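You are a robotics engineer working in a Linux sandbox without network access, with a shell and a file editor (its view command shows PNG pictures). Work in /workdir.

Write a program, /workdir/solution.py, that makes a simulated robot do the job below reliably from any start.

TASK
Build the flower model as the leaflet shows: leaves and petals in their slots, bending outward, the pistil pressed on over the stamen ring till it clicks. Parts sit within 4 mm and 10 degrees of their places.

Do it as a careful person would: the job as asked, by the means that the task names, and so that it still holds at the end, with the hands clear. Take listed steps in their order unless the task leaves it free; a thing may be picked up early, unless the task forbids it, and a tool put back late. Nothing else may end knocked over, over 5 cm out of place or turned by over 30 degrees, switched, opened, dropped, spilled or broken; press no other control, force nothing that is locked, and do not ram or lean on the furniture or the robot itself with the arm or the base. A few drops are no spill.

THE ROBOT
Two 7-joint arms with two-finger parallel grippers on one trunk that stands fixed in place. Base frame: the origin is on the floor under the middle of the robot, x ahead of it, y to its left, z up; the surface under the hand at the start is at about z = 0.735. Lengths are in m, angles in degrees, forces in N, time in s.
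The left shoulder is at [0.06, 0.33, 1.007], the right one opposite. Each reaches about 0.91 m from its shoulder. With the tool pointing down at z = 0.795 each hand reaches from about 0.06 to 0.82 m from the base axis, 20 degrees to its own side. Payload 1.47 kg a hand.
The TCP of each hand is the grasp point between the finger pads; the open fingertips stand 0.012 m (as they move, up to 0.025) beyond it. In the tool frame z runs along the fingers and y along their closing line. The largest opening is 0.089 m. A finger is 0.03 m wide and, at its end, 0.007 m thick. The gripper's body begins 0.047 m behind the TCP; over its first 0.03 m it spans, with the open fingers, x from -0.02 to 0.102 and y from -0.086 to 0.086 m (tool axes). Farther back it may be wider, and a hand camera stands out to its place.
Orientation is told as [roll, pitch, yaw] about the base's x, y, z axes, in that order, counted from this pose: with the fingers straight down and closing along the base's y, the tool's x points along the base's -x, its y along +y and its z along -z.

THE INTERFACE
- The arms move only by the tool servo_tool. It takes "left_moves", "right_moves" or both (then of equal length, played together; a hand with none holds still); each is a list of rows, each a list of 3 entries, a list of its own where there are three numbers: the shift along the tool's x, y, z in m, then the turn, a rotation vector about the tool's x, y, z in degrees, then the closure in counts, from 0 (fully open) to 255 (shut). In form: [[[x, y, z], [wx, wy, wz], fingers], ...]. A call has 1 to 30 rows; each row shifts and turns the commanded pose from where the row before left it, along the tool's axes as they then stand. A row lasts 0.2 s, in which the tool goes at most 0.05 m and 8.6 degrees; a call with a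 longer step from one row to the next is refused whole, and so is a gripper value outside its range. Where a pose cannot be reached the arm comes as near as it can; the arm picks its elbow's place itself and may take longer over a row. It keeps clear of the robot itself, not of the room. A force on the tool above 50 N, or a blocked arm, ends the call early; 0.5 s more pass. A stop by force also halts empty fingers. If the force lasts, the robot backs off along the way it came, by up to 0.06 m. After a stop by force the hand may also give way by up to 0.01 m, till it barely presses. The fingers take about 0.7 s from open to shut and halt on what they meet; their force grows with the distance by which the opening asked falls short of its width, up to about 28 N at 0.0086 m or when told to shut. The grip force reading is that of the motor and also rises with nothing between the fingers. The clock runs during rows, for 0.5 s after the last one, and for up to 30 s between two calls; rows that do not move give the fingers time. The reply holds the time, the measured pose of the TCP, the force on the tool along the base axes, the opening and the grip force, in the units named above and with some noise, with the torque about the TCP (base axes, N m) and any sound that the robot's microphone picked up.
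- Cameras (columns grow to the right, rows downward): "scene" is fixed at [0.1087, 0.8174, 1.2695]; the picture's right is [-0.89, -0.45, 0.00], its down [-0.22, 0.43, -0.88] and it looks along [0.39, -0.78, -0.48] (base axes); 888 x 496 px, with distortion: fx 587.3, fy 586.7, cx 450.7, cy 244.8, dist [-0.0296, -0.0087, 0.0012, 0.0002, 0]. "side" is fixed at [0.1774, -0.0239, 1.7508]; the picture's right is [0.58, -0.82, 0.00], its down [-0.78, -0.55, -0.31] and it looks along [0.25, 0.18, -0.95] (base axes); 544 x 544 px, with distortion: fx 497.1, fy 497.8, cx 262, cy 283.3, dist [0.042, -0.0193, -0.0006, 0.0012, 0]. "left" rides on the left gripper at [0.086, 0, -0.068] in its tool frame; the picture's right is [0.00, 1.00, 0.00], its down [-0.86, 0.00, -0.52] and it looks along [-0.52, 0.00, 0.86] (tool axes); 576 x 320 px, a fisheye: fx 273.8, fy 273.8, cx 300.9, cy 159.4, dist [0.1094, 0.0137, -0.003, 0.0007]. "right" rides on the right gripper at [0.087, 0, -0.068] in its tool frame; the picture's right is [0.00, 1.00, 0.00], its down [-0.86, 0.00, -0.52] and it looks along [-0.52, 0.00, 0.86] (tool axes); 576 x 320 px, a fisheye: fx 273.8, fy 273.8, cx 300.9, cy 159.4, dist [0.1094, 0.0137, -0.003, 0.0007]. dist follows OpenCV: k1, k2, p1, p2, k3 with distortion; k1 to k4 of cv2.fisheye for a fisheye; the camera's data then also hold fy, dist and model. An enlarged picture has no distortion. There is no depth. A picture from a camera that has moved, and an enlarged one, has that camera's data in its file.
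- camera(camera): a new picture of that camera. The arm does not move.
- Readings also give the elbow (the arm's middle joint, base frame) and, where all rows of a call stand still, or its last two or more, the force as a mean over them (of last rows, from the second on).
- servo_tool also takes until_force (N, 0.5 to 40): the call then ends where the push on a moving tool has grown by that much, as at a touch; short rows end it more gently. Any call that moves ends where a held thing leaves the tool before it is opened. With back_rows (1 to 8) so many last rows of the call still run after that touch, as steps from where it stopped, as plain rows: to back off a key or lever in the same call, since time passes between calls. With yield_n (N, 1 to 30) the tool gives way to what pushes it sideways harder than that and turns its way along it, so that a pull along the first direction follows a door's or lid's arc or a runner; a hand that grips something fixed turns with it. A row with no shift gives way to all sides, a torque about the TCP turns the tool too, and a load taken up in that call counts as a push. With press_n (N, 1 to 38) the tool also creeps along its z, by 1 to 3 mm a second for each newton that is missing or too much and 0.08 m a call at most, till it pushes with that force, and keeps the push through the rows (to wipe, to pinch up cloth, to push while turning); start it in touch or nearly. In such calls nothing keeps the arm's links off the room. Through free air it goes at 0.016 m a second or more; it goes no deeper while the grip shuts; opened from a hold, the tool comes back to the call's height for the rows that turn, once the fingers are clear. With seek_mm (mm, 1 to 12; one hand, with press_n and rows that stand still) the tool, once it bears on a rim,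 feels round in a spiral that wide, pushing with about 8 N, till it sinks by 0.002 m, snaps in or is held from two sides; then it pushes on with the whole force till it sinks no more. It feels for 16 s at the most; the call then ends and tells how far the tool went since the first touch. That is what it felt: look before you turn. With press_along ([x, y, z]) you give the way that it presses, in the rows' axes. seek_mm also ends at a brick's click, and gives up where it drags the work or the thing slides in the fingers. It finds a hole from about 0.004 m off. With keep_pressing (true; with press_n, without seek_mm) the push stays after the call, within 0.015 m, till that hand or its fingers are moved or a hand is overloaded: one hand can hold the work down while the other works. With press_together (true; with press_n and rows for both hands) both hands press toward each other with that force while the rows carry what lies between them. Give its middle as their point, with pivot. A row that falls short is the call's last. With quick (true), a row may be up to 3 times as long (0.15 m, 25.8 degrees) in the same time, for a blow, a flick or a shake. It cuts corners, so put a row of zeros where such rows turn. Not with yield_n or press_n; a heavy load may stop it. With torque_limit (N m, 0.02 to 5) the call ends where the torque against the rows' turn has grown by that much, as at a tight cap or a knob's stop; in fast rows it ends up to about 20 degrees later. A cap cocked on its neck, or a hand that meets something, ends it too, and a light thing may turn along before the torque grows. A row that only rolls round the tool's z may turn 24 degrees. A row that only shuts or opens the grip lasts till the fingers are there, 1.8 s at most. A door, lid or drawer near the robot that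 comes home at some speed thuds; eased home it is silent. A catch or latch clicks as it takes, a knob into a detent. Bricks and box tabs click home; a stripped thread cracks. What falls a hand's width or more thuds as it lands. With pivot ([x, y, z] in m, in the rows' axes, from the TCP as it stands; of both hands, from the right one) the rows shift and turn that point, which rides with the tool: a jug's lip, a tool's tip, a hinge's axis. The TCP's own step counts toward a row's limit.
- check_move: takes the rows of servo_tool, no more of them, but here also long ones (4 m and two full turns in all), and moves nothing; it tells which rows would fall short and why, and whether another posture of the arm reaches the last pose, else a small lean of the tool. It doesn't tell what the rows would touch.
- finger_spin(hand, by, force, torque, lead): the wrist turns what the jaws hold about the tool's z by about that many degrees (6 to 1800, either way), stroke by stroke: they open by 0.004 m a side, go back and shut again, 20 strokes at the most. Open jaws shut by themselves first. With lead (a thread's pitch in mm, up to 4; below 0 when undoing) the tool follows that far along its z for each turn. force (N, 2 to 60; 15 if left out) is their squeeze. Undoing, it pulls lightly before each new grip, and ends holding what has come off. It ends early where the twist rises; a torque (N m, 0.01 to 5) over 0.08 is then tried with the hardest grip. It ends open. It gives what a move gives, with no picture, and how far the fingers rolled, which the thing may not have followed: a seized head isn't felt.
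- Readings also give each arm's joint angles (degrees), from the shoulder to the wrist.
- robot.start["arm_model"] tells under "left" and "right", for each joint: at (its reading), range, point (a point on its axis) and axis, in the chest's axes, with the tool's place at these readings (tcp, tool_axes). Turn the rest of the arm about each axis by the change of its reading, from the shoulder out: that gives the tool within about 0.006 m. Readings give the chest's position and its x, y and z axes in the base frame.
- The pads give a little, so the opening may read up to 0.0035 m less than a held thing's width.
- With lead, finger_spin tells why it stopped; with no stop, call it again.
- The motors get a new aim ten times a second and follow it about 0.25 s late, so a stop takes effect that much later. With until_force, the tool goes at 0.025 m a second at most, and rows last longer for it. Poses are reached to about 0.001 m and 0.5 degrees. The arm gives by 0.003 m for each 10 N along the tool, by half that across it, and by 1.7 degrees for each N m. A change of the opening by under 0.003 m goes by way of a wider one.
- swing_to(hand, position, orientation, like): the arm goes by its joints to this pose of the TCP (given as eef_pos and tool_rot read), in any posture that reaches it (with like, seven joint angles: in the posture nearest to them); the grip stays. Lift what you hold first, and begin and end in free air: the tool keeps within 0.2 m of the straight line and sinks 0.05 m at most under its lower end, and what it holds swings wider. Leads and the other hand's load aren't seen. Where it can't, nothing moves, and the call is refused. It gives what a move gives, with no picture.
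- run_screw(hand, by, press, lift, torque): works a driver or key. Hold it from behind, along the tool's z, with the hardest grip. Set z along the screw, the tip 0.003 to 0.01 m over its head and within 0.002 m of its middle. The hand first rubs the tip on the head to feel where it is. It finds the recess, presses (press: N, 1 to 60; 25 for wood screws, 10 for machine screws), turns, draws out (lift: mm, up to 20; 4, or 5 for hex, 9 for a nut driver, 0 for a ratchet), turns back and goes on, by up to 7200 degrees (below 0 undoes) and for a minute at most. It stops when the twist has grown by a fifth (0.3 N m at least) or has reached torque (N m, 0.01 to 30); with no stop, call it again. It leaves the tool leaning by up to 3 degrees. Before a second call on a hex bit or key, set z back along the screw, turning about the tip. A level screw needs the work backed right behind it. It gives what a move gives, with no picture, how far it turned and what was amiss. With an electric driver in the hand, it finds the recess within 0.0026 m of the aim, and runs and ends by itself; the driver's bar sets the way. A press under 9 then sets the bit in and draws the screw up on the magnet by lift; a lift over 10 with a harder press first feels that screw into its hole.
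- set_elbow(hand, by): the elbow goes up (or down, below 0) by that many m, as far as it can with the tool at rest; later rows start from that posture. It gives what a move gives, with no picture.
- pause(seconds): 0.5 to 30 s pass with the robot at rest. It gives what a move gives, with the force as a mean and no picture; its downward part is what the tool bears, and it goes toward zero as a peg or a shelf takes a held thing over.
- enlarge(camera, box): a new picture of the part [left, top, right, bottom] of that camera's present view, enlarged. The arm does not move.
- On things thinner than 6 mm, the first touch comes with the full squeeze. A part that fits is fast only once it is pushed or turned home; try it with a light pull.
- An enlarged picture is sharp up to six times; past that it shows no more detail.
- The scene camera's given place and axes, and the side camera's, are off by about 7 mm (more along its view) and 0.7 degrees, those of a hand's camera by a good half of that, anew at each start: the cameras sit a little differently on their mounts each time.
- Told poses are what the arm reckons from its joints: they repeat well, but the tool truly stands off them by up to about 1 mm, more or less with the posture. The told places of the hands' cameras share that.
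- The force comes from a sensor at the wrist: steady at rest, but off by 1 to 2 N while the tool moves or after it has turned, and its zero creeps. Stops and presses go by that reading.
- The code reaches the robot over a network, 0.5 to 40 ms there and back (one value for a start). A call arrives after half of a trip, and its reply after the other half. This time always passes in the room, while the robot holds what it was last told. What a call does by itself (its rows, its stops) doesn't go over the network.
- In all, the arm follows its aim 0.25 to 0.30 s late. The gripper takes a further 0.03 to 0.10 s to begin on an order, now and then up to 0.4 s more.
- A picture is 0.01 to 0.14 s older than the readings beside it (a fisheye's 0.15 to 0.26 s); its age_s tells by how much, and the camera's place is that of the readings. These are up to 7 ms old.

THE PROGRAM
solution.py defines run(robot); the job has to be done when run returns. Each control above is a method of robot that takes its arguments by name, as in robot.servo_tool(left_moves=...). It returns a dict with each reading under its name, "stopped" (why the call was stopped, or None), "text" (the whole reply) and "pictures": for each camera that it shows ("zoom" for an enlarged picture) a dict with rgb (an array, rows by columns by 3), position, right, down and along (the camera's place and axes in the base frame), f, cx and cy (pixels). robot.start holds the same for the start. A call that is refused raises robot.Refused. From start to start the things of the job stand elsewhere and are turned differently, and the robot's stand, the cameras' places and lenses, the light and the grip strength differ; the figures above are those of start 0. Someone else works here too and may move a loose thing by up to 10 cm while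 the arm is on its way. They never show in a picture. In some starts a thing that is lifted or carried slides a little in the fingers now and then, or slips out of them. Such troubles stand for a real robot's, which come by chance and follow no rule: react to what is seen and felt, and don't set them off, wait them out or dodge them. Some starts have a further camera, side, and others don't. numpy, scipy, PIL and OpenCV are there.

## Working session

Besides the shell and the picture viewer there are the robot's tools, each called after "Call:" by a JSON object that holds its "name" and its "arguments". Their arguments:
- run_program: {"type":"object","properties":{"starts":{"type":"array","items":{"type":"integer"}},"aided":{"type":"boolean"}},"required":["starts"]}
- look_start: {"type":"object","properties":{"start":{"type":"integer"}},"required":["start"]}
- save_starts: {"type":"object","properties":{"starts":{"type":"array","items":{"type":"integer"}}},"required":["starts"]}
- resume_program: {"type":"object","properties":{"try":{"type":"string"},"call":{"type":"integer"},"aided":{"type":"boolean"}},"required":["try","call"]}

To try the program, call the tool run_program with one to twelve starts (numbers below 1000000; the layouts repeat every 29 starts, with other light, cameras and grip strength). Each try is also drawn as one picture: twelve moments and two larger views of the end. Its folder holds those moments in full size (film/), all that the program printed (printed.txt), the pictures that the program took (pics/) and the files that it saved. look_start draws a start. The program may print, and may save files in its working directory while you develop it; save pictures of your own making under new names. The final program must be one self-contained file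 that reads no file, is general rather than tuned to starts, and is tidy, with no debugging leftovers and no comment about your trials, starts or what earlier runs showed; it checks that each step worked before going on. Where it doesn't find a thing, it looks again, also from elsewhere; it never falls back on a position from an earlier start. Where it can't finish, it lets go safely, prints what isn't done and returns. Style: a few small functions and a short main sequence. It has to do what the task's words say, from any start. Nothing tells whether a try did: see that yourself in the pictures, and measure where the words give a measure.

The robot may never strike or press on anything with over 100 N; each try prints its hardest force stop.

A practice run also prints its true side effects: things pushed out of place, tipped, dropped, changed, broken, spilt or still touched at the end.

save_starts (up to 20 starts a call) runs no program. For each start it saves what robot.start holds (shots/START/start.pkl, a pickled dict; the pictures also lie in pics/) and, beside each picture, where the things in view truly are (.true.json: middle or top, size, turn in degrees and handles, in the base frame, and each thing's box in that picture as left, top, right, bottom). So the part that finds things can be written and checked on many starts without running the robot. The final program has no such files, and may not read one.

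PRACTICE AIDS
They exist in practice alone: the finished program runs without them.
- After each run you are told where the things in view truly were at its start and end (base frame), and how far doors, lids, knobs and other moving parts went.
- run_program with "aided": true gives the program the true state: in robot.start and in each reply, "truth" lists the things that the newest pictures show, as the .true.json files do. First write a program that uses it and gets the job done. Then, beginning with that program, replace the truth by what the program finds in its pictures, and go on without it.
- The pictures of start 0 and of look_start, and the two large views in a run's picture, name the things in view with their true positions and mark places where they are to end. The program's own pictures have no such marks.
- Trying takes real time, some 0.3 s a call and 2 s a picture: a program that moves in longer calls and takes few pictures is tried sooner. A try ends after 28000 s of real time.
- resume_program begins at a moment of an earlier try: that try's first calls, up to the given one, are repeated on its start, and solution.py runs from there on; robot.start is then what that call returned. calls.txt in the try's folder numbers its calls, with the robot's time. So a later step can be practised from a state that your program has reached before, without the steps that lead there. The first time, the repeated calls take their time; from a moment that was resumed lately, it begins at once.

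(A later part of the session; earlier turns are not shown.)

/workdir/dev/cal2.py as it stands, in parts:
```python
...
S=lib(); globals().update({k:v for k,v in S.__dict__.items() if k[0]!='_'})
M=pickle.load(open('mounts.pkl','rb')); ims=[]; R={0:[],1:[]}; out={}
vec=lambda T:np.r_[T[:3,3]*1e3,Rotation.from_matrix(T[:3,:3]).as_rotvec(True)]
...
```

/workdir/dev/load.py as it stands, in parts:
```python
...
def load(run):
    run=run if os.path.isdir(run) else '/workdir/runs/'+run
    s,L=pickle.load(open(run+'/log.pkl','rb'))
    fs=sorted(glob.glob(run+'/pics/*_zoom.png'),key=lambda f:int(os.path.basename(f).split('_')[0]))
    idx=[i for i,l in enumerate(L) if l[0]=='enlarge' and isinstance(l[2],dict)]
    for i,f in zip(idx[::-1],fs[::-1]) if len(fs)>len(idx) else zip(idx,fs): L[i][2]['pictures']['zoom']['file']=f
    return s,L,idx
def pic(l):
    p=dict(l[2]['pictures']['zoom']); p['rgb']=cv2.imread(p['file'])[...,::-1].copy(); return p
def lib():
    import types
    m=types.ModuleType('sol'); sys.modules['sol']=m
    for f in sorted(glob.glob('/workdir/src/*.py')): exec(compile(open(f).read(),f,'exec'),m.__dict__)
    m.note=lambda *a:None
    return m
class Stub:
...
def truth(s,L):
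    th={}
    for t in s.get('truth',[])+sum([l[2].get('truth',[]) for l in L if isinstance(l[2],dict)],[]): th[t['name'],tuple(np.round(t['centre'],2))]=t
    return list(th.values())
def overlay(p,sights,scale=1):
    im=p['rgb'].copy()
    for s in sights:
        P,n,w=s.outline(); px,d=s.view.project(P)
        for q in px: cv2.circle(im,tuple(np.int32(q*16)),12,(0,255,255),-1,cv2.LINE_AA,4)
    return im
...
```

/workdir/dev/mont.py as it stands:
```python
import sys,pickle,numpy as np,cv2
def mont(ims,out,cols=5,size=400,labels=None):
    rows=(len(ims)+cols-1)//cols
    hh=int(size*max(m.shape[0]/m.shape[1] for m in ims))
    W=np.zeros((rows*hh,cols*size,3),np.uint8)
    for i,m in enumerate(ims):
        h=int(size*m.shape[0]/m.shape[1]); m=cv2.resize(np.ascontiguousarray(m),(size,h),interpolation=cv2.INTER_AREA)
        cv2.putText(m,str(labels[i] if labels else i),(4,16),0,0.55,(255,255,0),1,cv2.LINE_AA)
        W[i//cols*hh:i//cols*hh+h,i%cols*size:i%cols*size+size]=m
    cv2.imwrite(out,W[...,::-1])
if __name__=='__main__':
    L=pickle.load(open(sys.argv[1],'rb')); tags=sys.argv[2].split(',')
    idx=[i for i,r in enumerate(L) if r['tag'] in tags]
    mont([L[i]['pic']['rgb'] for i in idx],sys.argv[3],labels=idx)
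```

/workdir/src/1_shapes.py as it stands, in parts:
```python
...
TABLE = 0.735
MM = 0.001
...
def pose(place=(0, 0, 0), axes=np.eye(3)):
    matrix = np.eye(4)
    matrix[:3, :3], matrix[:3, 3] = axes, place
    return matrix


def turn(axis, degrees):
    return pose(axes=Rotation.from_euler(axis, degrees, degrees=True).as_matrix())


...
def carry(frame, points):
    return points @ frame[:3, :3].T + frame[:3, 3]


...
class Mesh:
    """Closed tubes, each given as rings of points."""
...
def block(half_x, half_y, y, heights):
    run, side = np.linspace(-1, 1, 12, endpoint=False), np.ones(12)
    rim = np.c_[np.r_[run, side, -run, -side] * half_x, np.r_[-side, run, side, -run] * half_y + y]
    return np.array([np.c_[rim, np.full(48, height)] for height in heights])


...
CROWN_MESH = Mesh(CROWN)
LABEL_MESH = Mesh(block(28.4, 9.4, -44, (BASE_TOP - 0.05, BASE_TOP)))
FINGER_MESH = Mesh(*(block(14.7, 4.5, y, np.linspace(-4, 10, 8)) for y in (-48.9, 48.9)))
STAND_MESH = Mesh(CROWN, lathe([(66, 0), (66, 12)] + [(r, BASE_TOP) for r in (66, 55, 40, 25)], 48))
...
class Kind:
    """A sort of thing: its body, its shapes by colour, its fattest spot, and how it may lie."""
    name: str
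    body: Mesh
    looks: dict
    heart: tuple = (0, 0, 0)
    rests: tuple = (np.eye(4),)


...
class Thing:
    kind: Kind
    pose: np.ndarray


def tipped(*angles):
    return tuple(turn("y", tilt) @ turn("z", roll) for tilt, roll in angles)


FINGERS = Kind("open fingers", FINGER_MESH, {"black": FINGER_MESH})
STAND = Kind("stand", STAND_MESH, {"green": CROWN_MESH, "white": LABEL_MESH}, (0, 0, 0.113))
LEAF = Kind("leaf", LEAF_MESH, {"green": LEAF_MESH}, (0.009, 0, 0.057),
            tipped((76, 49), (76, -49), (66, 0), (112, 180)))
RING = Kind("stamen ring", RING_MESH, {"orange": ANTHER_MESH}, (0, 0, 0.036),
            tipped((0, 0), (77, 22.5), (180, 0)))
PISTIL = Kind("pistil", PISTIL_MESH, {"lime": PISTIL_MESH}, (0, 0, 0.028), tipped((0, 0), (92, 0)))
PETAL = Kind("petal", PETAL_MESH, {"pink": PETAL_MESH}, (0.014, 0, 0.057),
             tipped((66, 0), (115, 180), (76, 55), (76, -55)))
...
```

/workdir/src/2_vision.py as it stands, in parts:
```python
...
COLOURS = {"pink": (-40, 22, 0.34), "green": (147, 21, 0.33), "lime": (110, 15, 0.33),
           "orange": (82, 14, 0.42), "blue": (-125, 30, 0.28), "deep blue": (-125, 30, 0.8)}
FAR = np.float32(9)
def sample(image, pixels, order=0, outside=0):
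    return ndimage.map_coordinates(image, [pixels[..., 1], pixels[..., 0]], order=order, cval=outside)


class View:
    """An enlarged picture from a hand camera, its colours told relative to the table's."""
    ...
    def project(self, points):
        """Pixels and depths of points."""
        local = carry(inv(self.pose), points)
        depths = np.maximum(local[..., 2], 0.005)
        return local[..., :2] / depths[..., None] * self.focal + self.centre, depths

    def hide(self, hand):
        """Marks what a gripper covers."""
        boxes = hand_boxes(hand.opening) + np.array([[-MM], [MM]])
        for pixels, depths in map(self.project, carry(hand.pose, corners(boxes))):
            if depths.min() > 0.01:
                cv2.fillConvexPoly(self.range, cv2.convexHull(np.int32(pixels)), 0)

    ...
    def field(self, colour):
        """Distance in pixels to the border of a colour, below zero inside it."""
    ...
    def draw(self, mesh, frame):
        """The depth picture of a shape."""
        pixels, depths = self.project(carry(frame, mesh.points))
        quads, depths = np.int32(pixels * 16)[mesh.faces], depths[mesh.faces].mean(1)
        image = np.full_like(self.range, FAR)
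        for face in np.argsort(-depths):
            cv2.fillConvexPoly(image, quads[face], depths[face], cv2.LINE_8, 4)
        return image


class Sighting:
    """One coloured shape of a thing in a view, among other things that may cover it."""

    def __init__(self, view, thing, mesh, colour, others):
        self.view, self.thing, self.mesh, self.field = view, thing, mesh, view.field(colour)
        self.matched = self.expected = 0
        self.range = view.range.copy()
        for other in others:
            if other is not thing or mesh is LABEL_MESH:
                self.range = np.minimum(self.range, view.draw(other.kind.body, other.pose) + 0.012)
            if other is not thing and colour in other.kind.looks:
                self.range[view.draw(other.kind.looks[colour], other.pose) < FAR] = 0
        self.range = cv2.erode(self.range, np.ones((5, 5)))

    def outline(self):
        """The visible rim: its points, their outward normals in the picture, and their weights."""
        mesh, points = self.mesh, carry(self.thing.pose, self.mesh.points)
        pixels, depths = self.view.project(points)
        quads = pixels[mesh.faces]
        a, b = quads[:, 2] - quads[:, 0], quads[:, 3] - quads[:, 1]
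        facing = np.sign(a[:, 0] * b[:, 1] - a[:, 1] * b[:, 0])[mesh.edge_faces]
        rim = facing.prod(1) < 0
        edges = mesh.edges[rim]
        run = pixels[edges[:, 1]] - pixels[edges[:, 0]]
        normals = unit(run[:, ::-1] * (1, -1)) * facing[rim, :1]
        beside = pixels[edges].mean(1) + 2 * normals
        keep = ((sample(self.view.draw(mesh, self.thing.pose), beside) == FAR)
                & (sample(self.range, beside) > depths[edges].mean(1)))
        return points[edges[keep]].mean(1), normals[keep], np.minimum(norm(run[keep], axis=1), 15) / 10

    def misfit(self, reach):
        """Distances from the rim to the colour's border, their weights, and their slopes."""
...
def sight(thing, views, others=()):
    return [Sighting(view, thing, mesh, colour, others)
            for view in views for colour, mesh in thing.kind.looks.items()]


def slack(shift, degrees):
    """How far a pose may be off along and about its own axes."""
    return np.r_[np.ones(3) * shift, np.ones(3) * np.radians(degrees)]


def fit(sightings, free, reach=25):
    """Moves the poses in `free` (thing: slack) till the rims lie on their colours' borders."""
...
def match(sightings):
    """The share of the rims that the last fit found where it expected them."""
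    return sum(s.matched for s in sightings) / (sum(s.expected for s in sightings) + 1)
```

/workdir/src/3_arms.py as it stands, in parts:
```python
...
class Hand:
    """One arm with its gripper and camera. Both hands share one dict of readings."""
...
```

View /workdir/pics/m.png

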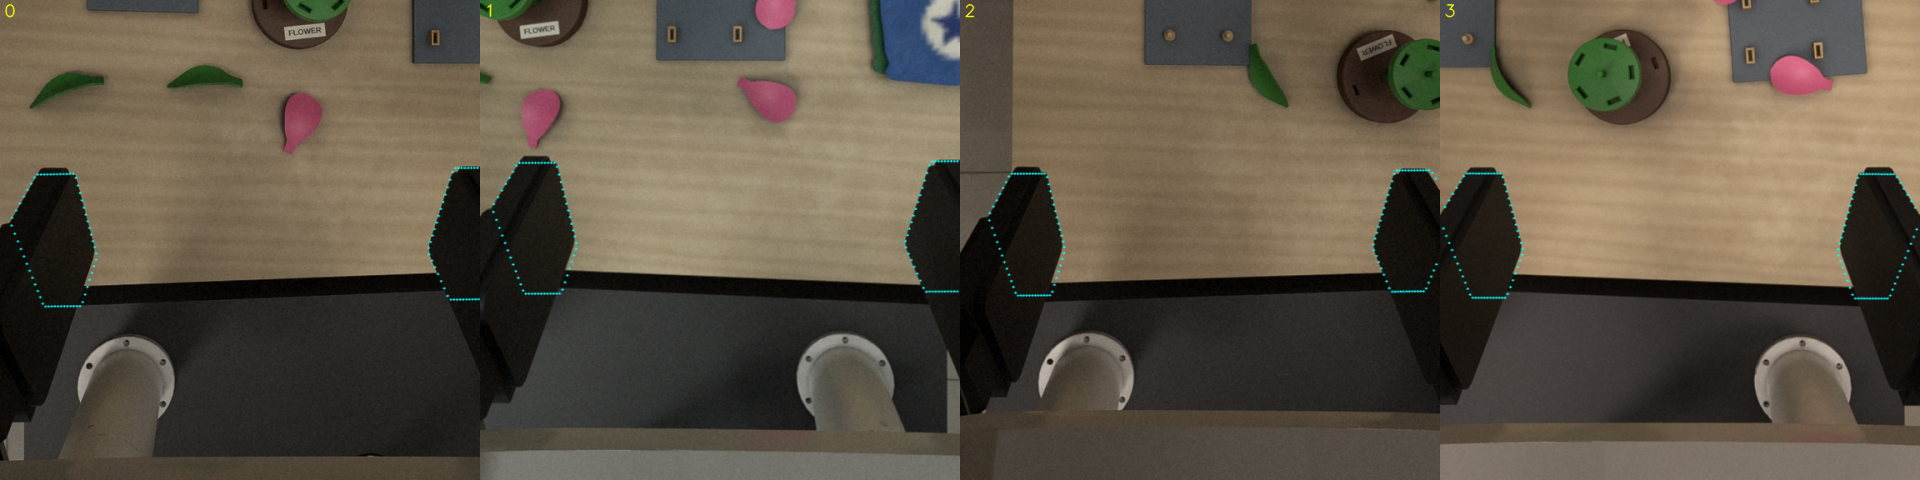

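```bash
cd /workdir/dev; cat > fing2.py <<'EOF'
from load import *
from scipy.optimize import minimize
S=lib(); globals().update({k:v for k,v in S.__dict__.items() if k[0]!='_'})
M=pickle.load(open('mounts.pkl','rb')); D=[]
for run in sorted(M):
    s,L,idx=load(run); rd=dict(s); rd.update(L[2][2]); H={n:Hand(Stub(s),n,rd) for n in('left','right')}
    for i in idx:
        if L[i][1]['tag']=='fingers':
            h=H[L[i][1]['camera']]; h.mount.pose=M[run][h.name]; D.append((h,View(pic(L[i]),h),pic(L[i])))
# rectify to a nominal camera through the plane of the tip, after aligning each on the mean
ims=[]
for h,v,p in D[2:8:2]:
    X,Y=np.meshgrid(np.arange(-25,25,.08),np.arange(30,70,.08))
    px,_=v.project(carry(h.pose,np.stack([X,-Y,0*X+10],-1)*MM))
    g=sample(v.light[...,1],px,1); m=np.uint8(np.clip(g**.5*400,0,255))[...,None].repeat(3,2); m[::125,:,0]=255; m[:,62::125,0]=255; ims.append(m)
mont(ims,'/workdir/pics/m.png',cols=3,size=625)
EOF
python3 fing2.py
```

```text
(no output)
```

View /workdir/pics/m.png

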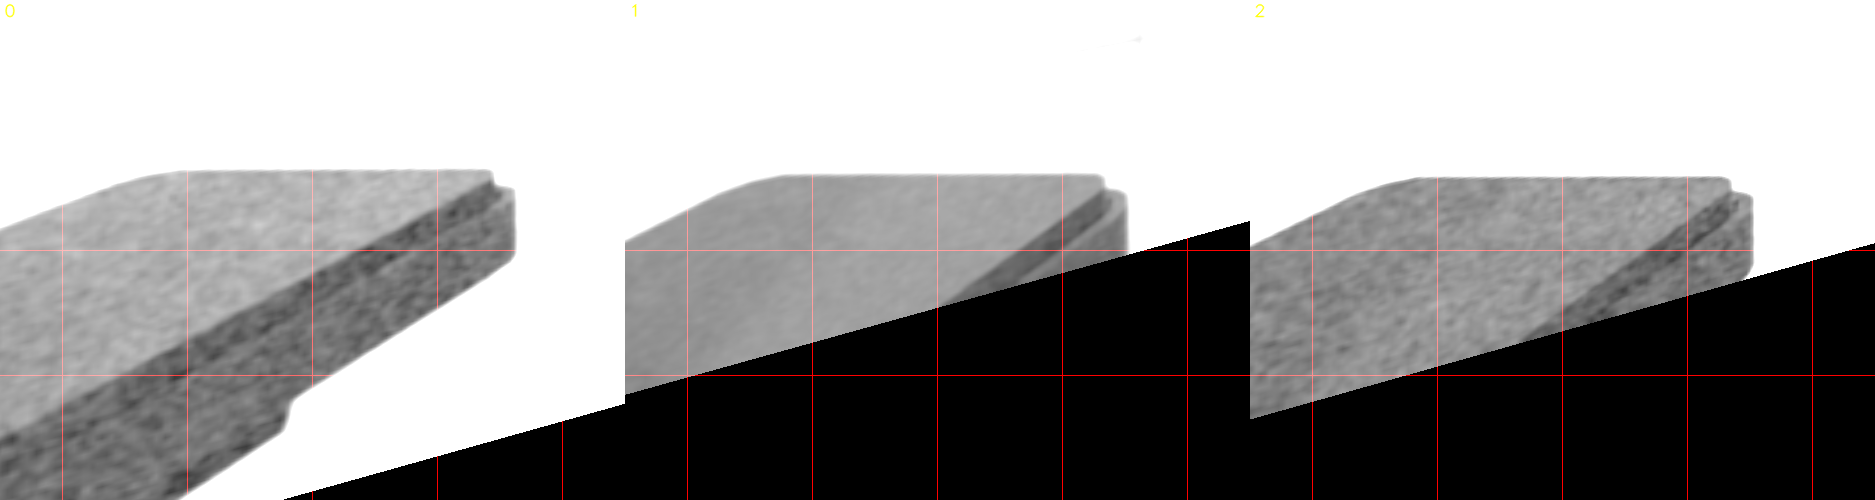

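```bash
cd /workdir/dev; sed -i '/^# rectify/,$d' fing2.py; cat >> fing2.py <<'EOF'
def mesh(p): 
    a,za,b,zb,yo=p
    return Mesh(*(block(hx,hy,sd*y,np.linspace(0,z,6)) for sd in(1,-1) for hx,hy,y,z in((a,.8,45.2,za),(b,(yo-46)/2,(yo+46)/2,zb))))
G=[sight(Thing(FINGERS,h.pose),[v])[0] for h,v,_ in D]
M0=[h.mount.pose for h,_,_ in D]
p=np.array([14.3,10,15.3,11,51.5])
for it in range(5):
    m=mesh(p); ms=[mesh(p+.05*e) for e in np.eye(5)]; A=np.zeros((5,5)); b=np.zeros(5); tr=[]
    for g,(h,v,_),m0 in zip(G,D,M0):
        g.mesh=m; h.mount.pose=m0; fit([g],{h.mount:slack(.002,.05)},15); t=(inv(m0)@h.mount.pose)[:3,3]; tr.append(t*1e3)
        gaps,w,sl=g.misfit(3); P,n,_=g.outline(); loc=carry(inv(h.pose),P)
        k=cKDTree(m.points[m.edges].mean(1)).query(loc)[1]
        J=np.stack([((v.project(carry(h.pose,x.points[m.edges[k]].mean(1)))[0]-v.project(P)[0])*n).sum(1)/.05 for x in ms],1)
        J=np.c_[J,sl[h.mount][:,:3]*.0007]; N=J.T@(J*w[:,None]); r=J.T@(w*gaps); N[5:,5:]+=np.eye(3); r[5:]+=t/.0007
        K=N[:5,5:]@inv(N[5:,5:]); A+=N[:5,:5]-K@N[5:,:5]; b+=r[:5]-K@r[5:]
    print(p,np.mean(tr,0),np.std(tr,0),match(G),np.sqrt((w*gaps**2).sum()/w.sum())); p=p-np.linalg.solve(A,b)
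mont([overlay(D[k][2],[G[k]])[170:400] for k in (0,3,9,14)],'/workdir/pics/m.png',cols=2,size=900)
EOF
python3 fing2.py
```

```text
[14.3 10.  15.3 11.  51.5] [-0.13 -0.16  0.46] [0.64 0.65 0.88] 0.6202735271397329 1.0516282252957763
[13.93 10.29 15.05 10.84 52.04] [-0.14 -0.38  0.5 ] [0.63 0.54 0.84] 0.6403329452506091 0.5805569799764994
[13.81 10.48 14.89 11.12 52.31] [-0.15 -0.51  0.59] [0.62 0.54 0.83] 0.6452149499494759 0.5715026277523928
[13.76 10.66 14.83 11.38 52.4 ] [-0.15 -0.62  0.72] [0.62 0.54 0.83] 0.6449317011201258 0.5913735082897948
[13.74 10.8  14.79 11.56 52.44] [-0.15 -0.71  0.83] [0.62 0.54 0.83] 0.6459874788717835 0.5927976924763894
```

View /workdir/pics/m.png

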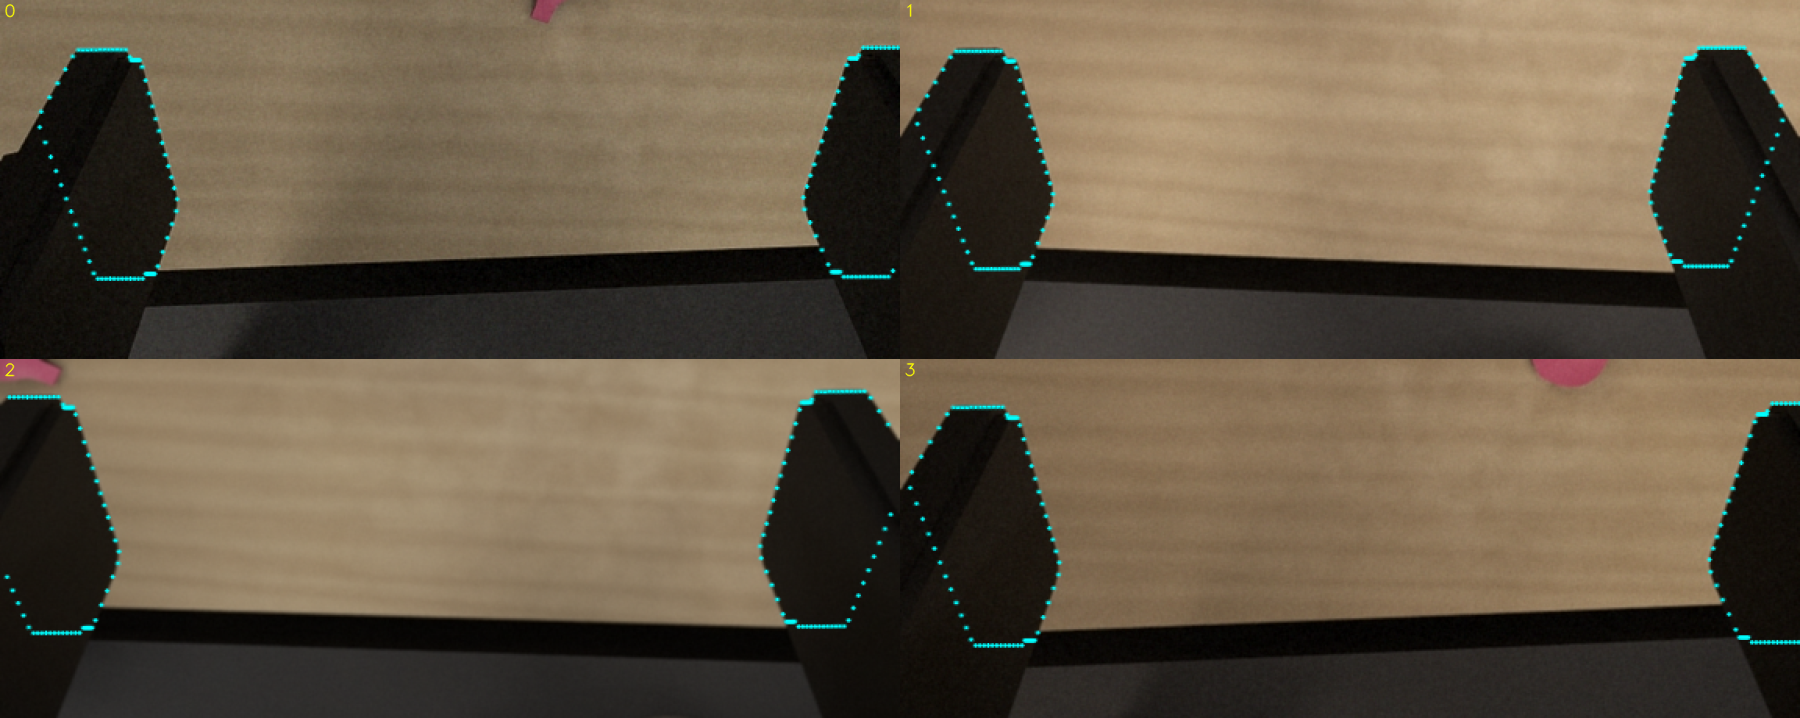

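```bash
cd /workdir; python3 - <<'EOF'
s=open('/workdir/src/1_shapes.py').read()
s=s.replace('FINGER_MESH = Mesh(*(block(14.7, 4.5, y, np.linspace(-4, 10, 8)) for y in (-48.9, 48.9)))','''FINGER_MESH = Mesh(*(block(14, 0.8, y, np.linspace(0, 10, 6)) for y in (-45.3, 45.3)),
                   *(block(15, 3, y, np.linspace(0, 10.7, 6)) for y in (-49.1, 49.1)))''')
s=s.replace('''    kind: Kind
    pose: np.ndarray
''','''    kind: Kind
    pose: np.ndarray

    @property
    def middle(self):
        return carry(self.pose, self.kind.body.middle)

    @property
    def points(self):
        return carry(self.pose, self.kind.body.points)
''')
open('/workdir/src/1_shapes.py','w').write(s)
s=open('/workdir/src/2_vision.py').read()
a=s.index('        self.range = view.range.copy()'); b=s.index('    def outline(self):')
s=s[:a]+'''        others = [other for other in others if other is not thing]
        self.range = view.clear_range(colour, others)

    def overlap(self):
        """The shape's visible pixels that have its colour, less those that have not."""
        return -np.sign(self.field[self.view.draw(self.mesh, self.thing.pose) < self.range]).sum()

'''+s[b:]
s=s.replace('''        return image

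''','''        return image

    def clear_range(self, colour, things):
        """How far each pixel sees before things cover it; things of the colour blind it."""
        clear = self.range
        for thing in things:
            clear = np.minimum(clear, self.draw(thing.kind.body, thing.pose) + 0.012)
            if colour in thing.kind.looks:
                clear[self.draw(thing.kind.looks[colour], thing.pose) < FAR] = 0
        return cv2.erode(clear, np.ones((5, 5)))

''')
s=s.replace('''        self.range = view.clear_range(colour, others)
''','''        self.range = view.clear_range(colour, others)
        if mesh is LABEL_MESH:
            self.range = np.minimum(self.range, view.draw(CROWN_MESH, thing.pose))
''')
open('/workdir/src/2_vision.py','w').write(s)
EOF
cat > src/4_finding.py <<'EOF'


# ---------------------------------------------------------------- finding things

ON_TABLE = slack((0.01, 0.01, 0.0003), (0.01, 0.01, 8))
LOOSE = slack(0.01, 15)


def grid(step, heights):
    """Points over the work area, indexed by x, y and height."""
    axes = np.arange(0.2, 1.05, step), np.arange(-0.72, 0.72, step), TABLE + np.array(heights)
    return np.stack(np.meshgrid(*axes, indexing="ij"), -1)


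def spots(kind, views, known):
    """Places that show a kind's colour where no known thing is, the likeliest first."""
    heights = [kind.heart[2]] if kind is STAND else np.arange(0.015, 0.2, 0.01)
    points = grid(0.006, heights).reshape(-1, 3)
    total, count = 0, 0.3
    for view in views:
        colour = next(iter(kind.looks))
        clear = view.clear_range(colour, known)
        blur = (0.03 if kind is STAND else 0.013) * view.focal / (view.pose[2, 3] - TABLE)
        share = cv2.GaussianBlur(np.float32((view.field(colour) < 0) & (clear > 0)), (0, 0), blur)
        pixels, depths = view.project(points)
        seen = sample(clear, pixels) > depths
        total, count = total + seen * np.sqrt(sample(share, pixels)), count + seen
    score = total / count * (1 - 2 * (points[:, 2] - TABLE))
    while score.max() > 0.12:
        best = points[score.argmax()]
        score[norm(points - best, axis=1) < 0.04] = 0
        yield best


def recognise(kind, spot, views, known):
    """The best fit of a kind of thing at a spot, and its match."""
    def posed(frame):
        return pose(spot) @ frame @ pose(-np.array(kind.heart))

    def overlap(guess):
        thing.pose = guess
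        return sum(seen.overlap() for seen in sightings)

    def refined(guess):
        thing.pose = guess
        fit(sightings, {thing: ON_TABLE if kind is STAND else LOOSE}, views[0].focal / 60)
        return match(sightings), thing.pose

    thing = Thing(kind, posed(np.eye(4)))
    sightings = sight(thing, views, known)
    guesses = [posed(turn("z", yaw) @ rest) for rest in kind.rests for yaw in range(0, 360, 20)]
    best = (0, thing.pose)
    for tried, guess in enumerate(sorted(guesses, key=overlap, reverse=True)[:16]):
        best = max(best, refined(guess), key=lambda result: result[0])
        if best[0] > 0.96 - 0.01 * tried:
            break
    return Thing(kind, best[1]), best[0]


def clutter(views):
    """Points on the boards, their sockets, the shirts and the leaflet."""
    points = grid(0.003, (0, 0.008, 0.02, 0.045))

    def all_see(level, test, blind=lambda view: False):
        votes = np.array([sample(np.where((view.range == 0) | blind(view), 0, test(view) * 2 - 1),
                                 view.project(points[:, :, level])[0]) for view in views])
        return (votes.min(0) >= 0) & (votes.max(0) > 0)

    def hulls(mask, least):
        filled = np.zeros(mask.shape, np.uint8)
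        mask = np.uint8(ndimage.binary_opening(mask, iterations=2))
        for rim in cv2.findContours(mask, cv2.RETR_EXTERNAL, cv2.CHAIN_APPROX_SIMPLE)[0]:
            if cv2.contourArea(rim) > least:
                cv2.fillConvexPoly(filled, cv2.convexHull(rim), 1)
        return filled > 0

    def parts(view):
        return view.mask("pink") | view.mask("green") | view.mask("lime") | view.mask("orange")

    def paper(view):
        white = cv2.medianBlur(np.uint8(view.mask("white")), 5)
        return cv2.morphologyEx(white, cv2.MORPH_CLOSE, np.ones((9, 9))) > 0

    boards = hulls(all_see(1, lambda view: view.mask("blue"), parts), 300)
    sockets = ndimage.binary_erosion(boards, iterations=2) & all_see(2, lambda view: view.mask("wood"), parts)
    shirts = hulls(all_see(3, lambda view: view.mask("deep blue")), 300)
    leaflet = hulls(all_see(0, paper) & (abs(points[:, :, 0, 1]) < 0.45), 2000)
    slope = points[:, :, 0].copy()
    slope[..., 2] += np.minimum(0.0065 * leaflet.cumsum(0), 0.27)
    return np.r_[points[boards, 1], points[sockets, 2], slope[leaflet],
                 points[ndimage.binary_dilation(shirts, iterations=4), 3]]
EOF
sed -i 's/"orange": (82, 14, 0.42), "blue"/"orange": (82, 14, 0.42), "wood": (50, 40, 0.05),\n           "blue"/' src/2_vision.py
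cd dev; cat > det1.py <<'EOF'
from load import *
import time
S=lib(); globals().update({k:v for k,v in S.__dict__.items() if k[0]!='_'})
M=pickle.load(open('mounts2.pkl','rb')); NM={STAND:'flower stand',LEAF:'green leaf',PETAL:'pink petal',RING:'stamen ring',PISTIL:'pistil'}
tag=sys.argv[1]; out={}; ims=[]
for run in sorted(M):
    s,L,idx=load(run); rd=dict(s); rd.update(L[2][2]); H={n:Hand(Stub(s),n,rd) for n in('left','right')}
    for n in H: H[n].mount.pose=M[run][n]
    def views(tag):
        V=[]
        for i in idx:
            if L[i][1]['tag']==tag:
                v=View(pic(L[i]),H[L[i][1]['camera']]); v.p=pic(L[i]); V.append(v)
                for h in H.values(): v.hide(h)
        return V
    V=views('tile'); Z=views(tag); known=[]; tr=truth(s,L); t0=time.time(); txt=run[-3:]
    for kind,n in ((STAND,1),(PETAL,5),(PISTIL,1),(LEAF,2),(RING,1)):
        txt+=' | '+kind.name[:5]
        for k,sp in zip(range(n+4),spots(kind,V,known)):
            vs=[min((v for v in Z if v.mount is h.mount),key=lambda v:norm(v.project(sp)[0]-288)) for h in H.values()]
            th,m=recognise(kind,sp,vs,known)
            t=min((t for t in tr if t['name']==NM[kind]),key=lambda t:norm(t['centre']-th.middle))
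            txt+=' %d(%.0f,%.0f)'%(m*100,norm(t['centre']-th.middle)*1e3,np.degrees(np.arccos(min(1,th.pose[2,2])))-t['tilt'])
            if m>.6: known.append(th); n-=1; th.t=t
            if not n: break
    print(txt,'%.0fs'%(time.time()-t0),flush=True); out[run]=([(t.kind.name,t.pose,t.t) for t in known],clutter(V))
pickle.dump(out,open(f'scenes_{tag}.pkl','wb'))
EOF
export OMP_NUM_THREADS=1 OPENBLAS_NUM_THREADS=1; python3 det1.py tile > a.txt 2>&1 & python3 det1.py small > b.txt 2>&1; wait; cat a.txt b.txt
```

```text
203 | stand 96(0,0) | petal 96(2,2) 96(2,-0) 97(1,1) 96(1,0) 97(2,-2) | pisti 93(2,0) | leaf 97(1,2) 93(1,1) | stame 76(6,10) 4s
204 | stand 97(1,0) | petal 95(3,0) 79(2,0) 91(3,1) 96(2,2) 94(4,-3) | pisti 94(1,0) | leaf 95(2,-0) 38(594,40) 41(612,-21) 41(614,-20) 92(6,2) | stame 96(27,179) 5s
207 | stand 94(1,0) | petal 93(3,2) 96(2,1) 90(3,3) 96(2,-0) 75(2,-3) | pisti 95(1,0) | leaf 95(1,-1) 39(394,45) 37(398,4) 36(375,-9) 42(366,11) 56(8,-1) | stame 97(2,1) 6s
208 | stand 96(1,0) | petal 97(1,0) 97(1,1) 96(1,-1) 97(2,-1) 96(2,-2) | pisti 94(1,0) | leaf 96(3,-1) 97(2,-1) | stame 97(29,180) 3s
209 | stand 93(2,0) | petal 84(2,2) 75(3,-4) 96(3,-0) 95(2,-3) 96(2,-2) | pisti 95(2,0) | leaf 97(2,-2) 95(3,-1) | stame 91(2,3) 4s
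210 | stand 97(1,0) | petal 94(1,-2) 97(0,-1) 97(2,-1) 97(1,-3) 85(3,1) | pisti 94(1,1) | leaf 97(1,-0) 96(1,-1) | stame 97(28,178) 3s
211 | stand 98(1,0) | petal 97(1,-2) 97(2,0) 97(1,0) 97(1,-2) 90(2,-4) | pisti 96(2,0) | leaf 39(398,51) 97(3,2) 34(418,-16) 95(2,2) | stame 53(24,71) 97(2,2) 5s
212 | stand 90(2,0) | petal 96(2,-1) 97(2,-0) 82(2,-0) 91(2,0) 83(2,1) | pisti 95(2,1) | leaf 95(2,-1) 36(588,15) 55(2,-2) 40(561,6) 92(1,-2) | stame 28(1072,20) 27(1026,22) 26(966,65) 30(1053,35) 77(6,13) 8s
213 | stand 98(1,0) | petal 89(1,3) 90(1,-3) 97(2,2) 97(1,-1) 92(2,-2) | pisti 95(2,0) | leaf 97(3,-1) 38(699,4) 29(9,33) 45(688,-17) 44(666,-20) 39(655,3) | stame 35(20,5) 94(28,178) 6s
214 | stand 96(1,0) | petal 97(1,-0) 92(2,-4) 96(2,-1) 88(3,-3) 96(2,0) | pisti 95(2,0) | leaf 95(2,0) 43(8,4) 39(559,52) 97(1,-3) | stame 90(30,180) 4s
215 | stand 98(1,0) | petal 97(1,-1) 96(1,-0) 86(1,-0) 88(1,2) 97(1,1) | pisti 96(1,0) | leaf 97(2,-1) 30(31,24) 97(1,-0) | stame 96(28,178) 4s
216 | stand 97(2,0) | petal 97(2,-2) 97(2,-1) 97(4,-0) 97(2,-1) 96(3,0) | pisti 94(2,0) | leaf 95(3,-2) 42(622,46) 97(3,-2) | stame 94(30,180) 4s
203 | stand 98(0,0) | petal 97(1,2) 96(2,-0) 98(1,1) 98(1,0) 98(1,-2) | pisti 96(1,0) | leaf 98(1,0) 91(1,1) | stame 50(18,48) 65(16,47) 4s
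204 | stand 97(1,0) | petal 98(2,0) 81(2,0) 85(3,1) 97(2,2) 82(4,-3) | pisti 96(1,0) | leaf 97(2,-0) 39(615,-34) 37(613,-33) 38(614,-29) 97(4,1) | stame 98(27,180) 6s
207 | stand 97(1,0) | petal 92(4,2) 96(2,1) 87(3,5) 98(3,0) 67(2,-3) | pisti 96(1,0) | leaf 94(1,-1) 52(408,-0) 54(385,-3) 47(384,-5) 54(358,-13) 80(2,-2) | stame 98(3,0) 6s
208 | stand 98(1,0) | petal 98(2,0) 98(1,1) 97(1,-0) 98(2,-0) 98(1,-2) | pisti 95(1,0) | leaf 97(2,-1) 98(1,-1) | stame 34(17,173) 98(30,180) 4s
209 | stand 96(2,0) | petal 85(2,1) 80(3,-3) 98(3,-1) 95(2,-3) 98(2,-0) | pisti 96(2,0) | leaf 98(3,-2) 98(2,-1) | stame 98(27,180) 4s
210 | stand 97(1,0) | petal 96(1,-2) 98(1,-0) 98(2,-1) 98(1,-2) 92(3,1) | pisti 97(1,0) | leaf 98(1,-0) 98(1,-1) | stame 98(28,180) 3s
211 | stand 99(1,0) | petal 98(1,-1) 98(2,0) 98(1,0) 98(1,-1) 93(1,-2) | pisti 97(2,0) | leaf 37(409,52) 98(2,0) 38(417,-25) 98(2,1) | stame 32(18,174) 48(37,179) 39(49,100) 23(15,77) 29(23,174) 6s
212 | stand 94(2,0) | petal 98(2,-1) 98(2,-0) 84(2,-0) 96(2,0) 85(2,0) | pisti 97(2,0) | leaf 97(2,-1) 40(590,14) 20(4,9) 36(561,2) 90(1,-1) | stame 0(1067,0) 0(1018,0) 0(978,0) 0(1042,0) 39(6,78) 7s
213 | stand 99(1,0) | petal 89(0,2) 92(1,-2) 98(1,1) 98(1,-1) 93(2,-2) | pisti 97(1,0) | leaf 98(3,-1) 68(694,27) | stame 35(23,3) 97(28,180) 4s
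214 | stand 97(1,0) | petal 98(1,-0) 97(2,-2) 98(2,-1) 90(2,-4) 97(2,0) | pisti 96(1,0) | leaf 97(2,1) 35(2,1) 39(585,-4) 96(1,-2) | stame 98(31,180) 4s
215 | stand 99(1,0) | petal 98(1,-0) 98(0,-0) 91(1,0) 94(1,1) 97(1,1) | pisti 97(1,0) | leaf 98(2,-2) 85(1,7) | stame 30(3,83) 66(39,91) 4s
216 | stand 96(2,0) | petal 98(2,-1) 98(2,-1) 98(3,0) 98(2,-0) 97(3,1) | pisti 95(3,0) | leaf 96(2,-2) 40(652,5) 98(3,-1) | stame 98(30,179) 4s
```

```bash
cd /workdir; python3 - <<'EOF'
s=open('/workdir/src/4_finding.py').read()
a=s.index('def spots('); b=s.index('def recognise(')
s=s[:a]+'''def spots(kind, views, known):
    """Places that show a kind's colour where no known thing is, the likeliest first."""
    def support(points):
        total = count = 0
        for view, clear, share in zip(views, ranges, shares):
            pixels, depths = view.project(points)
            seen = sample(clear, pixels) > depths
            total, count = total + seen * np.sqrt(sample(share, pixels)), count + seen
        return total / np.maximum(count, 1.4)

    colour = next(iter(kind.looks))
    ranges = [view.clear_range(None, known) for view in views]
    shares = [cv2.GaussianBlur(np.float32((view.field(colour) < 0) & (view.clear_range(colour, known) > 0)),
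                               (0, 0), kind.girth * view.focal / (view.pose[2, 3] - TABLE))
              for view in views]
    points = grid(0.008, [kind.heart[2]] if kind is STAND else np.arange(0.015, 0.2, 0.02)).reshape(-1, 3)
    around = np.mgrid[-8:9, -8:9, -4:16].reshape(3, -1).T * 0.002 * (1, 1, kind is not STAND)
    score = support(points) * (1 - 2 * (points[:, 2] - TABLE)) * (1 - points[:, 1] ** 2)
    while score.max() > 0.08:
        near = points[score.argmax()] + around
        score[norm(points - points[score.argmax()], axis=1) < 0.045] = 0
        yield near[np.argmax(support(near) * (1 - 0.2 * near[:, 2]))]


'''+s[b:]
s=s.replace('''    return Thing(kind, best[1]), best[0]
''','''    return settled(Thing(kind, best[1])), best[0]


def settled(thing):
    """The anthers look the same either way up: the hub is the low end, if there is room for it."""
    if thing.kind is not RING:
        return thing
    twin = Thing(RING, thing.pose @ pose(2 * np.array(RING.heart)) @ turn("x", 180))
    return min(thing, twin, key=lambda ring: (ring.points[:, 2].min() < TABLE - 0.008, ring.middle[2]))
''')
open('/workdir/src/4_finding.py','w').write(s)
s=open('/workdir/src/1_shapes.py').read()
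s=s.replace('''    heart: tuple = (0, 0, 0)
''','''    heart: tuple = (0, 0, 0)
    girth: float = 0
''').replace('(0, 0, 0.113))','(0, 0, 0.113), 0.03)').replace('(0.009, 0, 0.057),','(0.009, 0, 0.057), 0.018,').replace('(0, 0, 0.036),','(0, 0, 0.036), 0.024,').replace('(0, 0, 0.028),','(0, 0, 0.03), 0.02,').replace('(0.014, 0, 0.057),','(0.014, 0, 0.057), 0.013,').replace('tipped((0, 0), (77, 22.5), (180, 0))','tipped((0, 0), (77, 22.5))')
open('/workdir/src/1_shapes.py','w').write(s)
EOF
cd dev; sed -i 's/            vs=\[min.*/            vs=[v for v in Z if abs(v.project(sp)[0]-288).max()<288]/; s/            if m>.6: known/            if m<.8 and norm(t["centre"]-th.middle)<.05:\n                for v in vs[:3]:\n                    c=np.int32(v.project(sp)[0]); ims.append(cv2.resize(cv2.getRectSubPix(overlay(v.p,sight(th,[v],known)),(110,110),tuple(map(float,c))),(330,330)))\n            if m>.6: known/' det1.py; echo "mont(ims[:24],'/workdir/pics/m.png',cols=8,size=240)" >> det1.py; export OMP_NUM_THREADS=1 OPENBLAS_NUM_THREADS=1; python3 det1.py tile
```

```text
203 | stand 97(0,0) | petal 98(2,1) 97(2,1) 98(2,-0) 96(1,1) 97(2,-2) | pisti 94(2,0) | leaf 97(2,1) 65(4,8) | stame 94(2,1) 3s
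204 | stand 96(1,0) | petal 97(3,0) 97(2,2) 79(2,0) 93(4,1) 94(4,-3) | pisti 95(1,0) | leaf 95(2,-0) 93(6,2) | stame 96(3,2) 3s
207 | stand 94(1,0) | petal 96(2,-0) 96(2,1) 92(3,2) 76(2,-3) 50(28,2) 90(3,3) | pisti 97(1,0) | leaf 94(1,-1) 56(240,-7) 66(4,1) | stame 96(3,2) 5s
208 | stand 96(1,0) | petal 98(2,0) 95(1,-1) 97(2,-1) 97(1,1) 96(2,-2) | pisti 94(1,0) | leaf 96(3,-1) 98(1,-1) | stame 96(2,1) 3s
209 | stand 92(2,0) | petal 75(3,-4) 96(3,-0) 85(2,1) 96(3,-2) 95(2,-3) | pisti 96(2,0) | leaf 97(2,-2) 95(3,-1) | stame 91(1,3) 4s
210 | stand 97(1,0) | petal 93(0,-2) 98(0,-1) 98(2,-1) 85(3,1) 97(1,-3) | pisti 94(1,1) | leaf 96(1,-1) 97(1,-0) | stame 97(0,2) 3s
211 | stand 98(1,0) | petal 98(1,-2) 97(1,-2) 97(2,0) 97(1,0) 90(3,-4) | pisti 98(2,0) | leaf 97(3,2) 95(2,2) | stame 98(2,2) 3s
212 | stand 90(2,0) | petal 98(2,-1) 97(2,-0) 83(2,1) 91(2,0) 83(2,-0) | pisti 95(2,1) | leaf 94(2,-1) 48(10,13) 39(561,13) 43(559,10) 32(150,33) 92(1,-3) | stame 94(2,3) 5s
213 | stand 97(1,0) | petal 97(2,1) 97(1,-1) 89(1,3) 90(1,-2) 43(24,5) 19(39,50) 29(8,33) 49(19,16) 92(2,-2) | pisti 95(1,0) | leaf 97(3,-1) 37(6,19) 39(184,2) 42(5,6) 41(690,-6) 40(205,32) | stame 94(1,2) 7s
214 | stand 96(1,0) | petal 97(1,-0) 92(2,-4) 95(3,-0) 88(3,-4) 96(2,-1) | pisti 97(2,1) | leaf 95(2,0) 59(8,0) 98(1,-4) | stame 91(3,0) 4s
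215 | stand 98(1,0) | petal 98(1,-1) 98(1,-0) 86(1,-0) 88(1,2) 97(1,1) | pisti 96(1,0) | leaf 96(2,-2) 75(1,9) | stame 96(1,3) 4s
216 | stand 97(2,0) | petal 98(2,-2) 97(2,-1) 96(3,0) 97(2,-1) 61(77,-13) | pisti 95(2,0) | leaf 96(3,-2) 97(3,-2) | stame 93(2,0) 3s
```

View /workdir/pics/m.png

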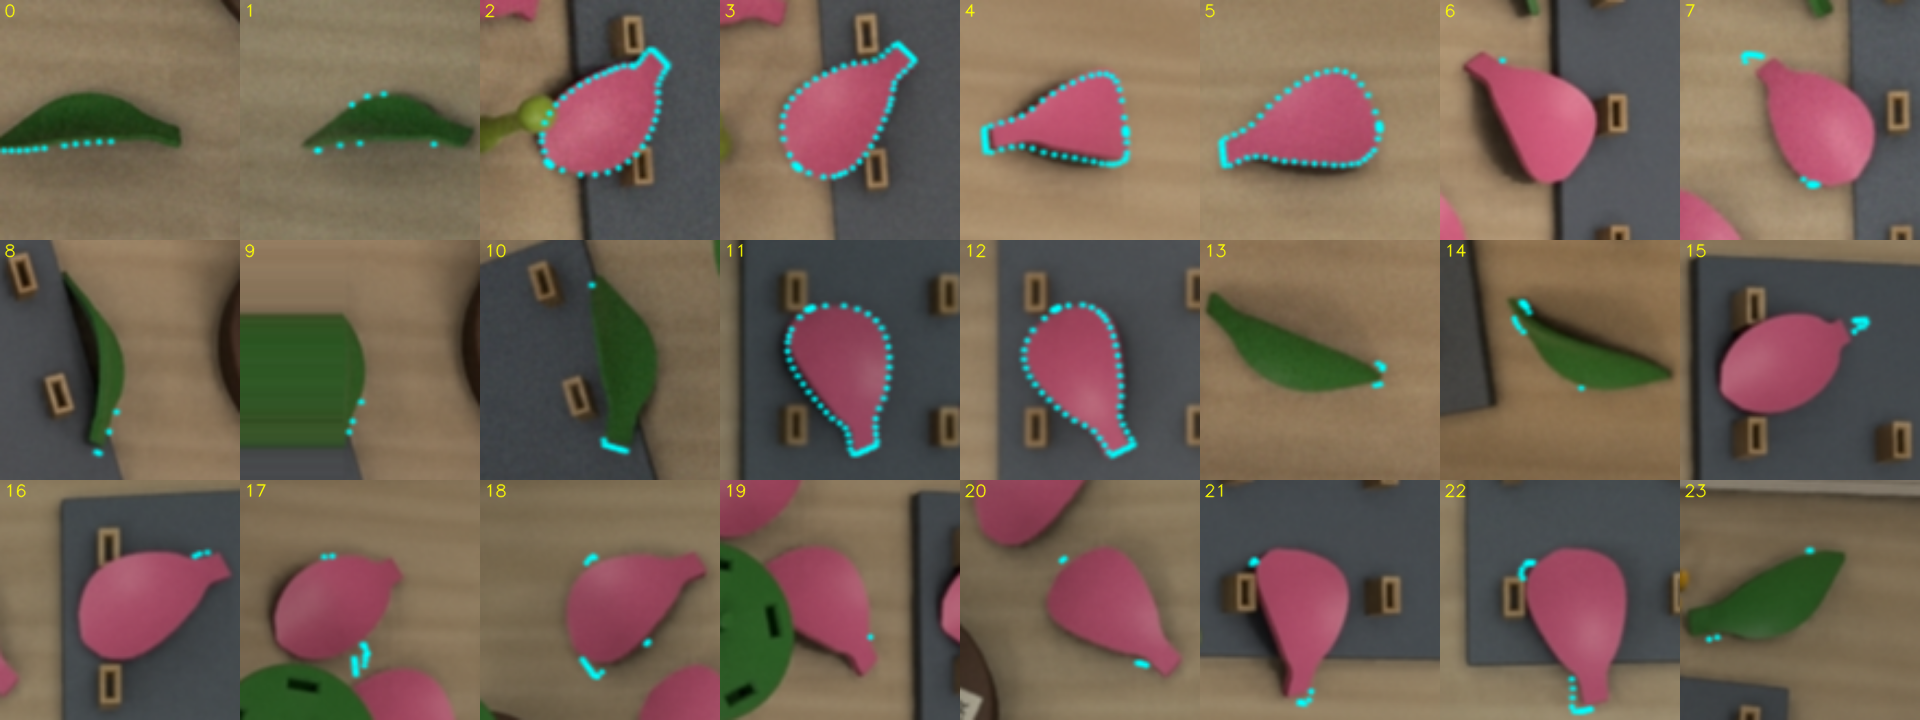

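```bash
cd /workdir; python3 - <<'EOF'
s=open('/workdir/src/4_finding.py').read()
s=s.replace('''def clutter(views):
    """Points on the boards, their sockets, the shirts and the leaflet."""''','''def find(kind, views, known):
    """One more thing of a kind, or None."""
    best, best_match = None, 0.6
    for _, spot in zip(range(5), spots(kind, views, known)):
        showing = [view for view in views if abs(view.project(spot)[0] / view.centre - 1).max() < 1]
        thing, quality = recognise(kind, spot, showing or views, known)
        if quality > best_match:
            best, best_match = thing, quality
        if best_match > 0.72:
            break
    return best


def clutter(views):
    """Points on the boards, their sockets, the shirts and the leaflet; and bare spots of table."""''')
s=s.replace('''    return np.r_[points[boards, 1], points[sockets, 2], slope[leaflet],
                 points[ndimage.binary_dilation(shirts, iterations=4), 3]]
''','''    table = all_see(0, lambda view: abs(view.chroma - 0.03 - 0.03j) < 0.13, parts)
    table = hulls(table, 5000) & ~(boards | shirts | leaflet)
    bare = ndimage.distance_transform_edt(np.pad(table, 1))[1:-1:7, 1:-1:7] > 26
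    return (np.r_[points[boards, 1], points[sockets, 2], slope[leaflet][::3], points[shirts, 3][::3]],
            points[::7, ::7, 0][bare])
''').replace('''    shirts = hulls(all_see(3, lambda view: view.mask("deep blue")), 300)
''','''    shirts = hulls(all_see(3, lambda view: view.mask("deep blue")), 300)
    shirts = ndimage.binary_dilation(shirts, iterations=4)
''').replace('points[boards, 1], points[sockets, 2]','points[boards & ~shirts, 1], points[sockets, 2]')
open('/workdir/src/4_finding.py','w').write(s)
s=open('/workdir/src/2_vision.py').read()
s=s.replace('(sum(s.expected for s in sightings) + 1)','max(sum(s.expected for s in sightings), 12)')
open('/workdir/src/2_vision.py','w').write(s)
EOF
cd dev; cat > det2.py <<'EOF'
from load import *
import time
S=lib(); globals().update({k:v for k,v in S.__dict__.items() if k[0]!='_'})
M=pickle.load(open('mounts2.pkl','rb')); NM={STAND:'flower stand',LEAF:'green leaf',PETAL:'pink petal',RING:'stamen ring',PISTIL:'pistil'}
out={}; ims=[]
for run in sorted(M):
    s,L,idx=load(run); rd=dict(s); rd.update(L[2][2]); H={n:Hand(Stub(s),n,rd) for n in('left','right')}
    for n in H: H[n].mount.pose=M[run][n]
    V=[]
    for i in idx:
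        if L[i][1]['tag']=='tile':
            v=View(pic(L[i]),H[L[i][1]['camera']]); v.p=pic(L[i]); V.append(v)
            for h in H.values(): v.hide(h)
    known=[]; tr=truth(s,L); t0=time.time(); txt=run[-3:]
    for kind in [STAND]+[PETAL]*5+[PISTIL,LEAF,LEAF,RING]:
        th=find(kind,V,known)
        if th is None: txt+=' NONE'; continue
        t=min((t for t in tr if t['name']==NM[kind]),key=lambda t:norm(t['centre']-th.middle))
        txt+=' (%.0f,%.0f)'%(norm(t['centre']-th.middle)*1e3,np.degrees(np.arccos(min(1,th.pose[2,2])))-t['tilt']); known.append(th); th.t=t
    C,B=clutter(V)
    print(txt,len(C),'%.0fs'%(time.time()-t0),flush=True); out[run]=([(t.kind.name,t.pose,t.t) for t in known],C,B)
    g=grid(.003,[.015])[:,:,0]; im=np.zeros(g.shape,np.uint8)
    for v,side in ((V[1],-1),(V[2],1),(V[0],1),(V[3],-1)):
        px=v.project(g)[0].astype(np.float32); w=cv2.remap(v.p['rgb'],px[...,0],px[...,1],1); k=(w.sum(2)>0)&(g[...,1]*side>-.01); im[k]=w[k]
    ij=lambda P:tuple(np.int32(np.round((P[:,:2]-g[0,0,:2])/.003)).T)
    h=C[:,2]-TABLE; col=np.where(h[:,None]<.01,[0,0,255],np.where(h[:,None]<.025,[255,0,0],[0,255,255])); im[ij(C)]=im[ij(C)]*.6+col*.4; im[ij(B)]=255
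    ims.append(im[::-1,::-1])
pickle.dump(out,open('scenes.pkl','wb')); mont(ims,'/workdir/pics/m.png',cols=3,size=640)
EOF
export OMP_NUM_THREADS=1 OPENBLAS_NUM_THREADS=1; python3 det2.py
```

```text
203 (0,0) (2,1) (1,1) (2,-1) (15,-4) (3,-5) (2,0) (2,1) (1,1) (2,1) 15958 4s
204 (1,0) (2,0) (13,33) (11,-5) (14,-3) (2,-2) (16,1) (2,-0) (6,2) (3,2) 15833 7s
207 (1,0) (3,-2) (15,38) (15,-3) (2,-2) (206,52) (1,0) (1,-1) (5,2) (3,1) 16363 6s
208 (1,0) (2,1) (11,-9) (2,-1) (8,-4) (2,-7) (1,0) (3,-1) (1,-0) (2,1) 14924 3s
209 (2,0) (3,-7) (3,-0) (12,-2) (3,-2) (10,-8) (2,0) (2,-2) (3,-1) (1,3) 15036 4s
210 (1,0) (4,-6) (0,-2) (2,-1) (15,-7) (3,-0) (1,1) (1,-1) (1,-0) (0,2) 12330 3s
211 (1,0) (1,-1) (2,0) (8,-1) (6,-2) (3,-5) (2,0) (8,2) (2,2) (2,2) 13672 3s
212 (2,0) (2,-1) (2,-0) (23,-6) (15,-3) (2,-0) (2,1) (2,-1) (2,1) (2,3) 14711 5s
213 (1,0) (1,0) (9,1) (7,1) (17,-7) NONE (63,8) (3,-1) (2,0) (1,2) 13453 9s
214 (1,0) (19,40) (6,-3) (21,-1) (2,-4) NONE (2,1) (2,0) (1,-4) (3,0) 15659 6s
215 (1,0) (1,-1) (1,-1) (5,-9) (19,-1) (7,0) (1,0) (2,-2) (1,-1) (1,3) 16953 4s
216 (2,0) (3,-2) (2,-1) (4,-1) (13,-3) (5,-3) (2,0) (3,-2) (3,-2) (2,0) 14074 4s
```

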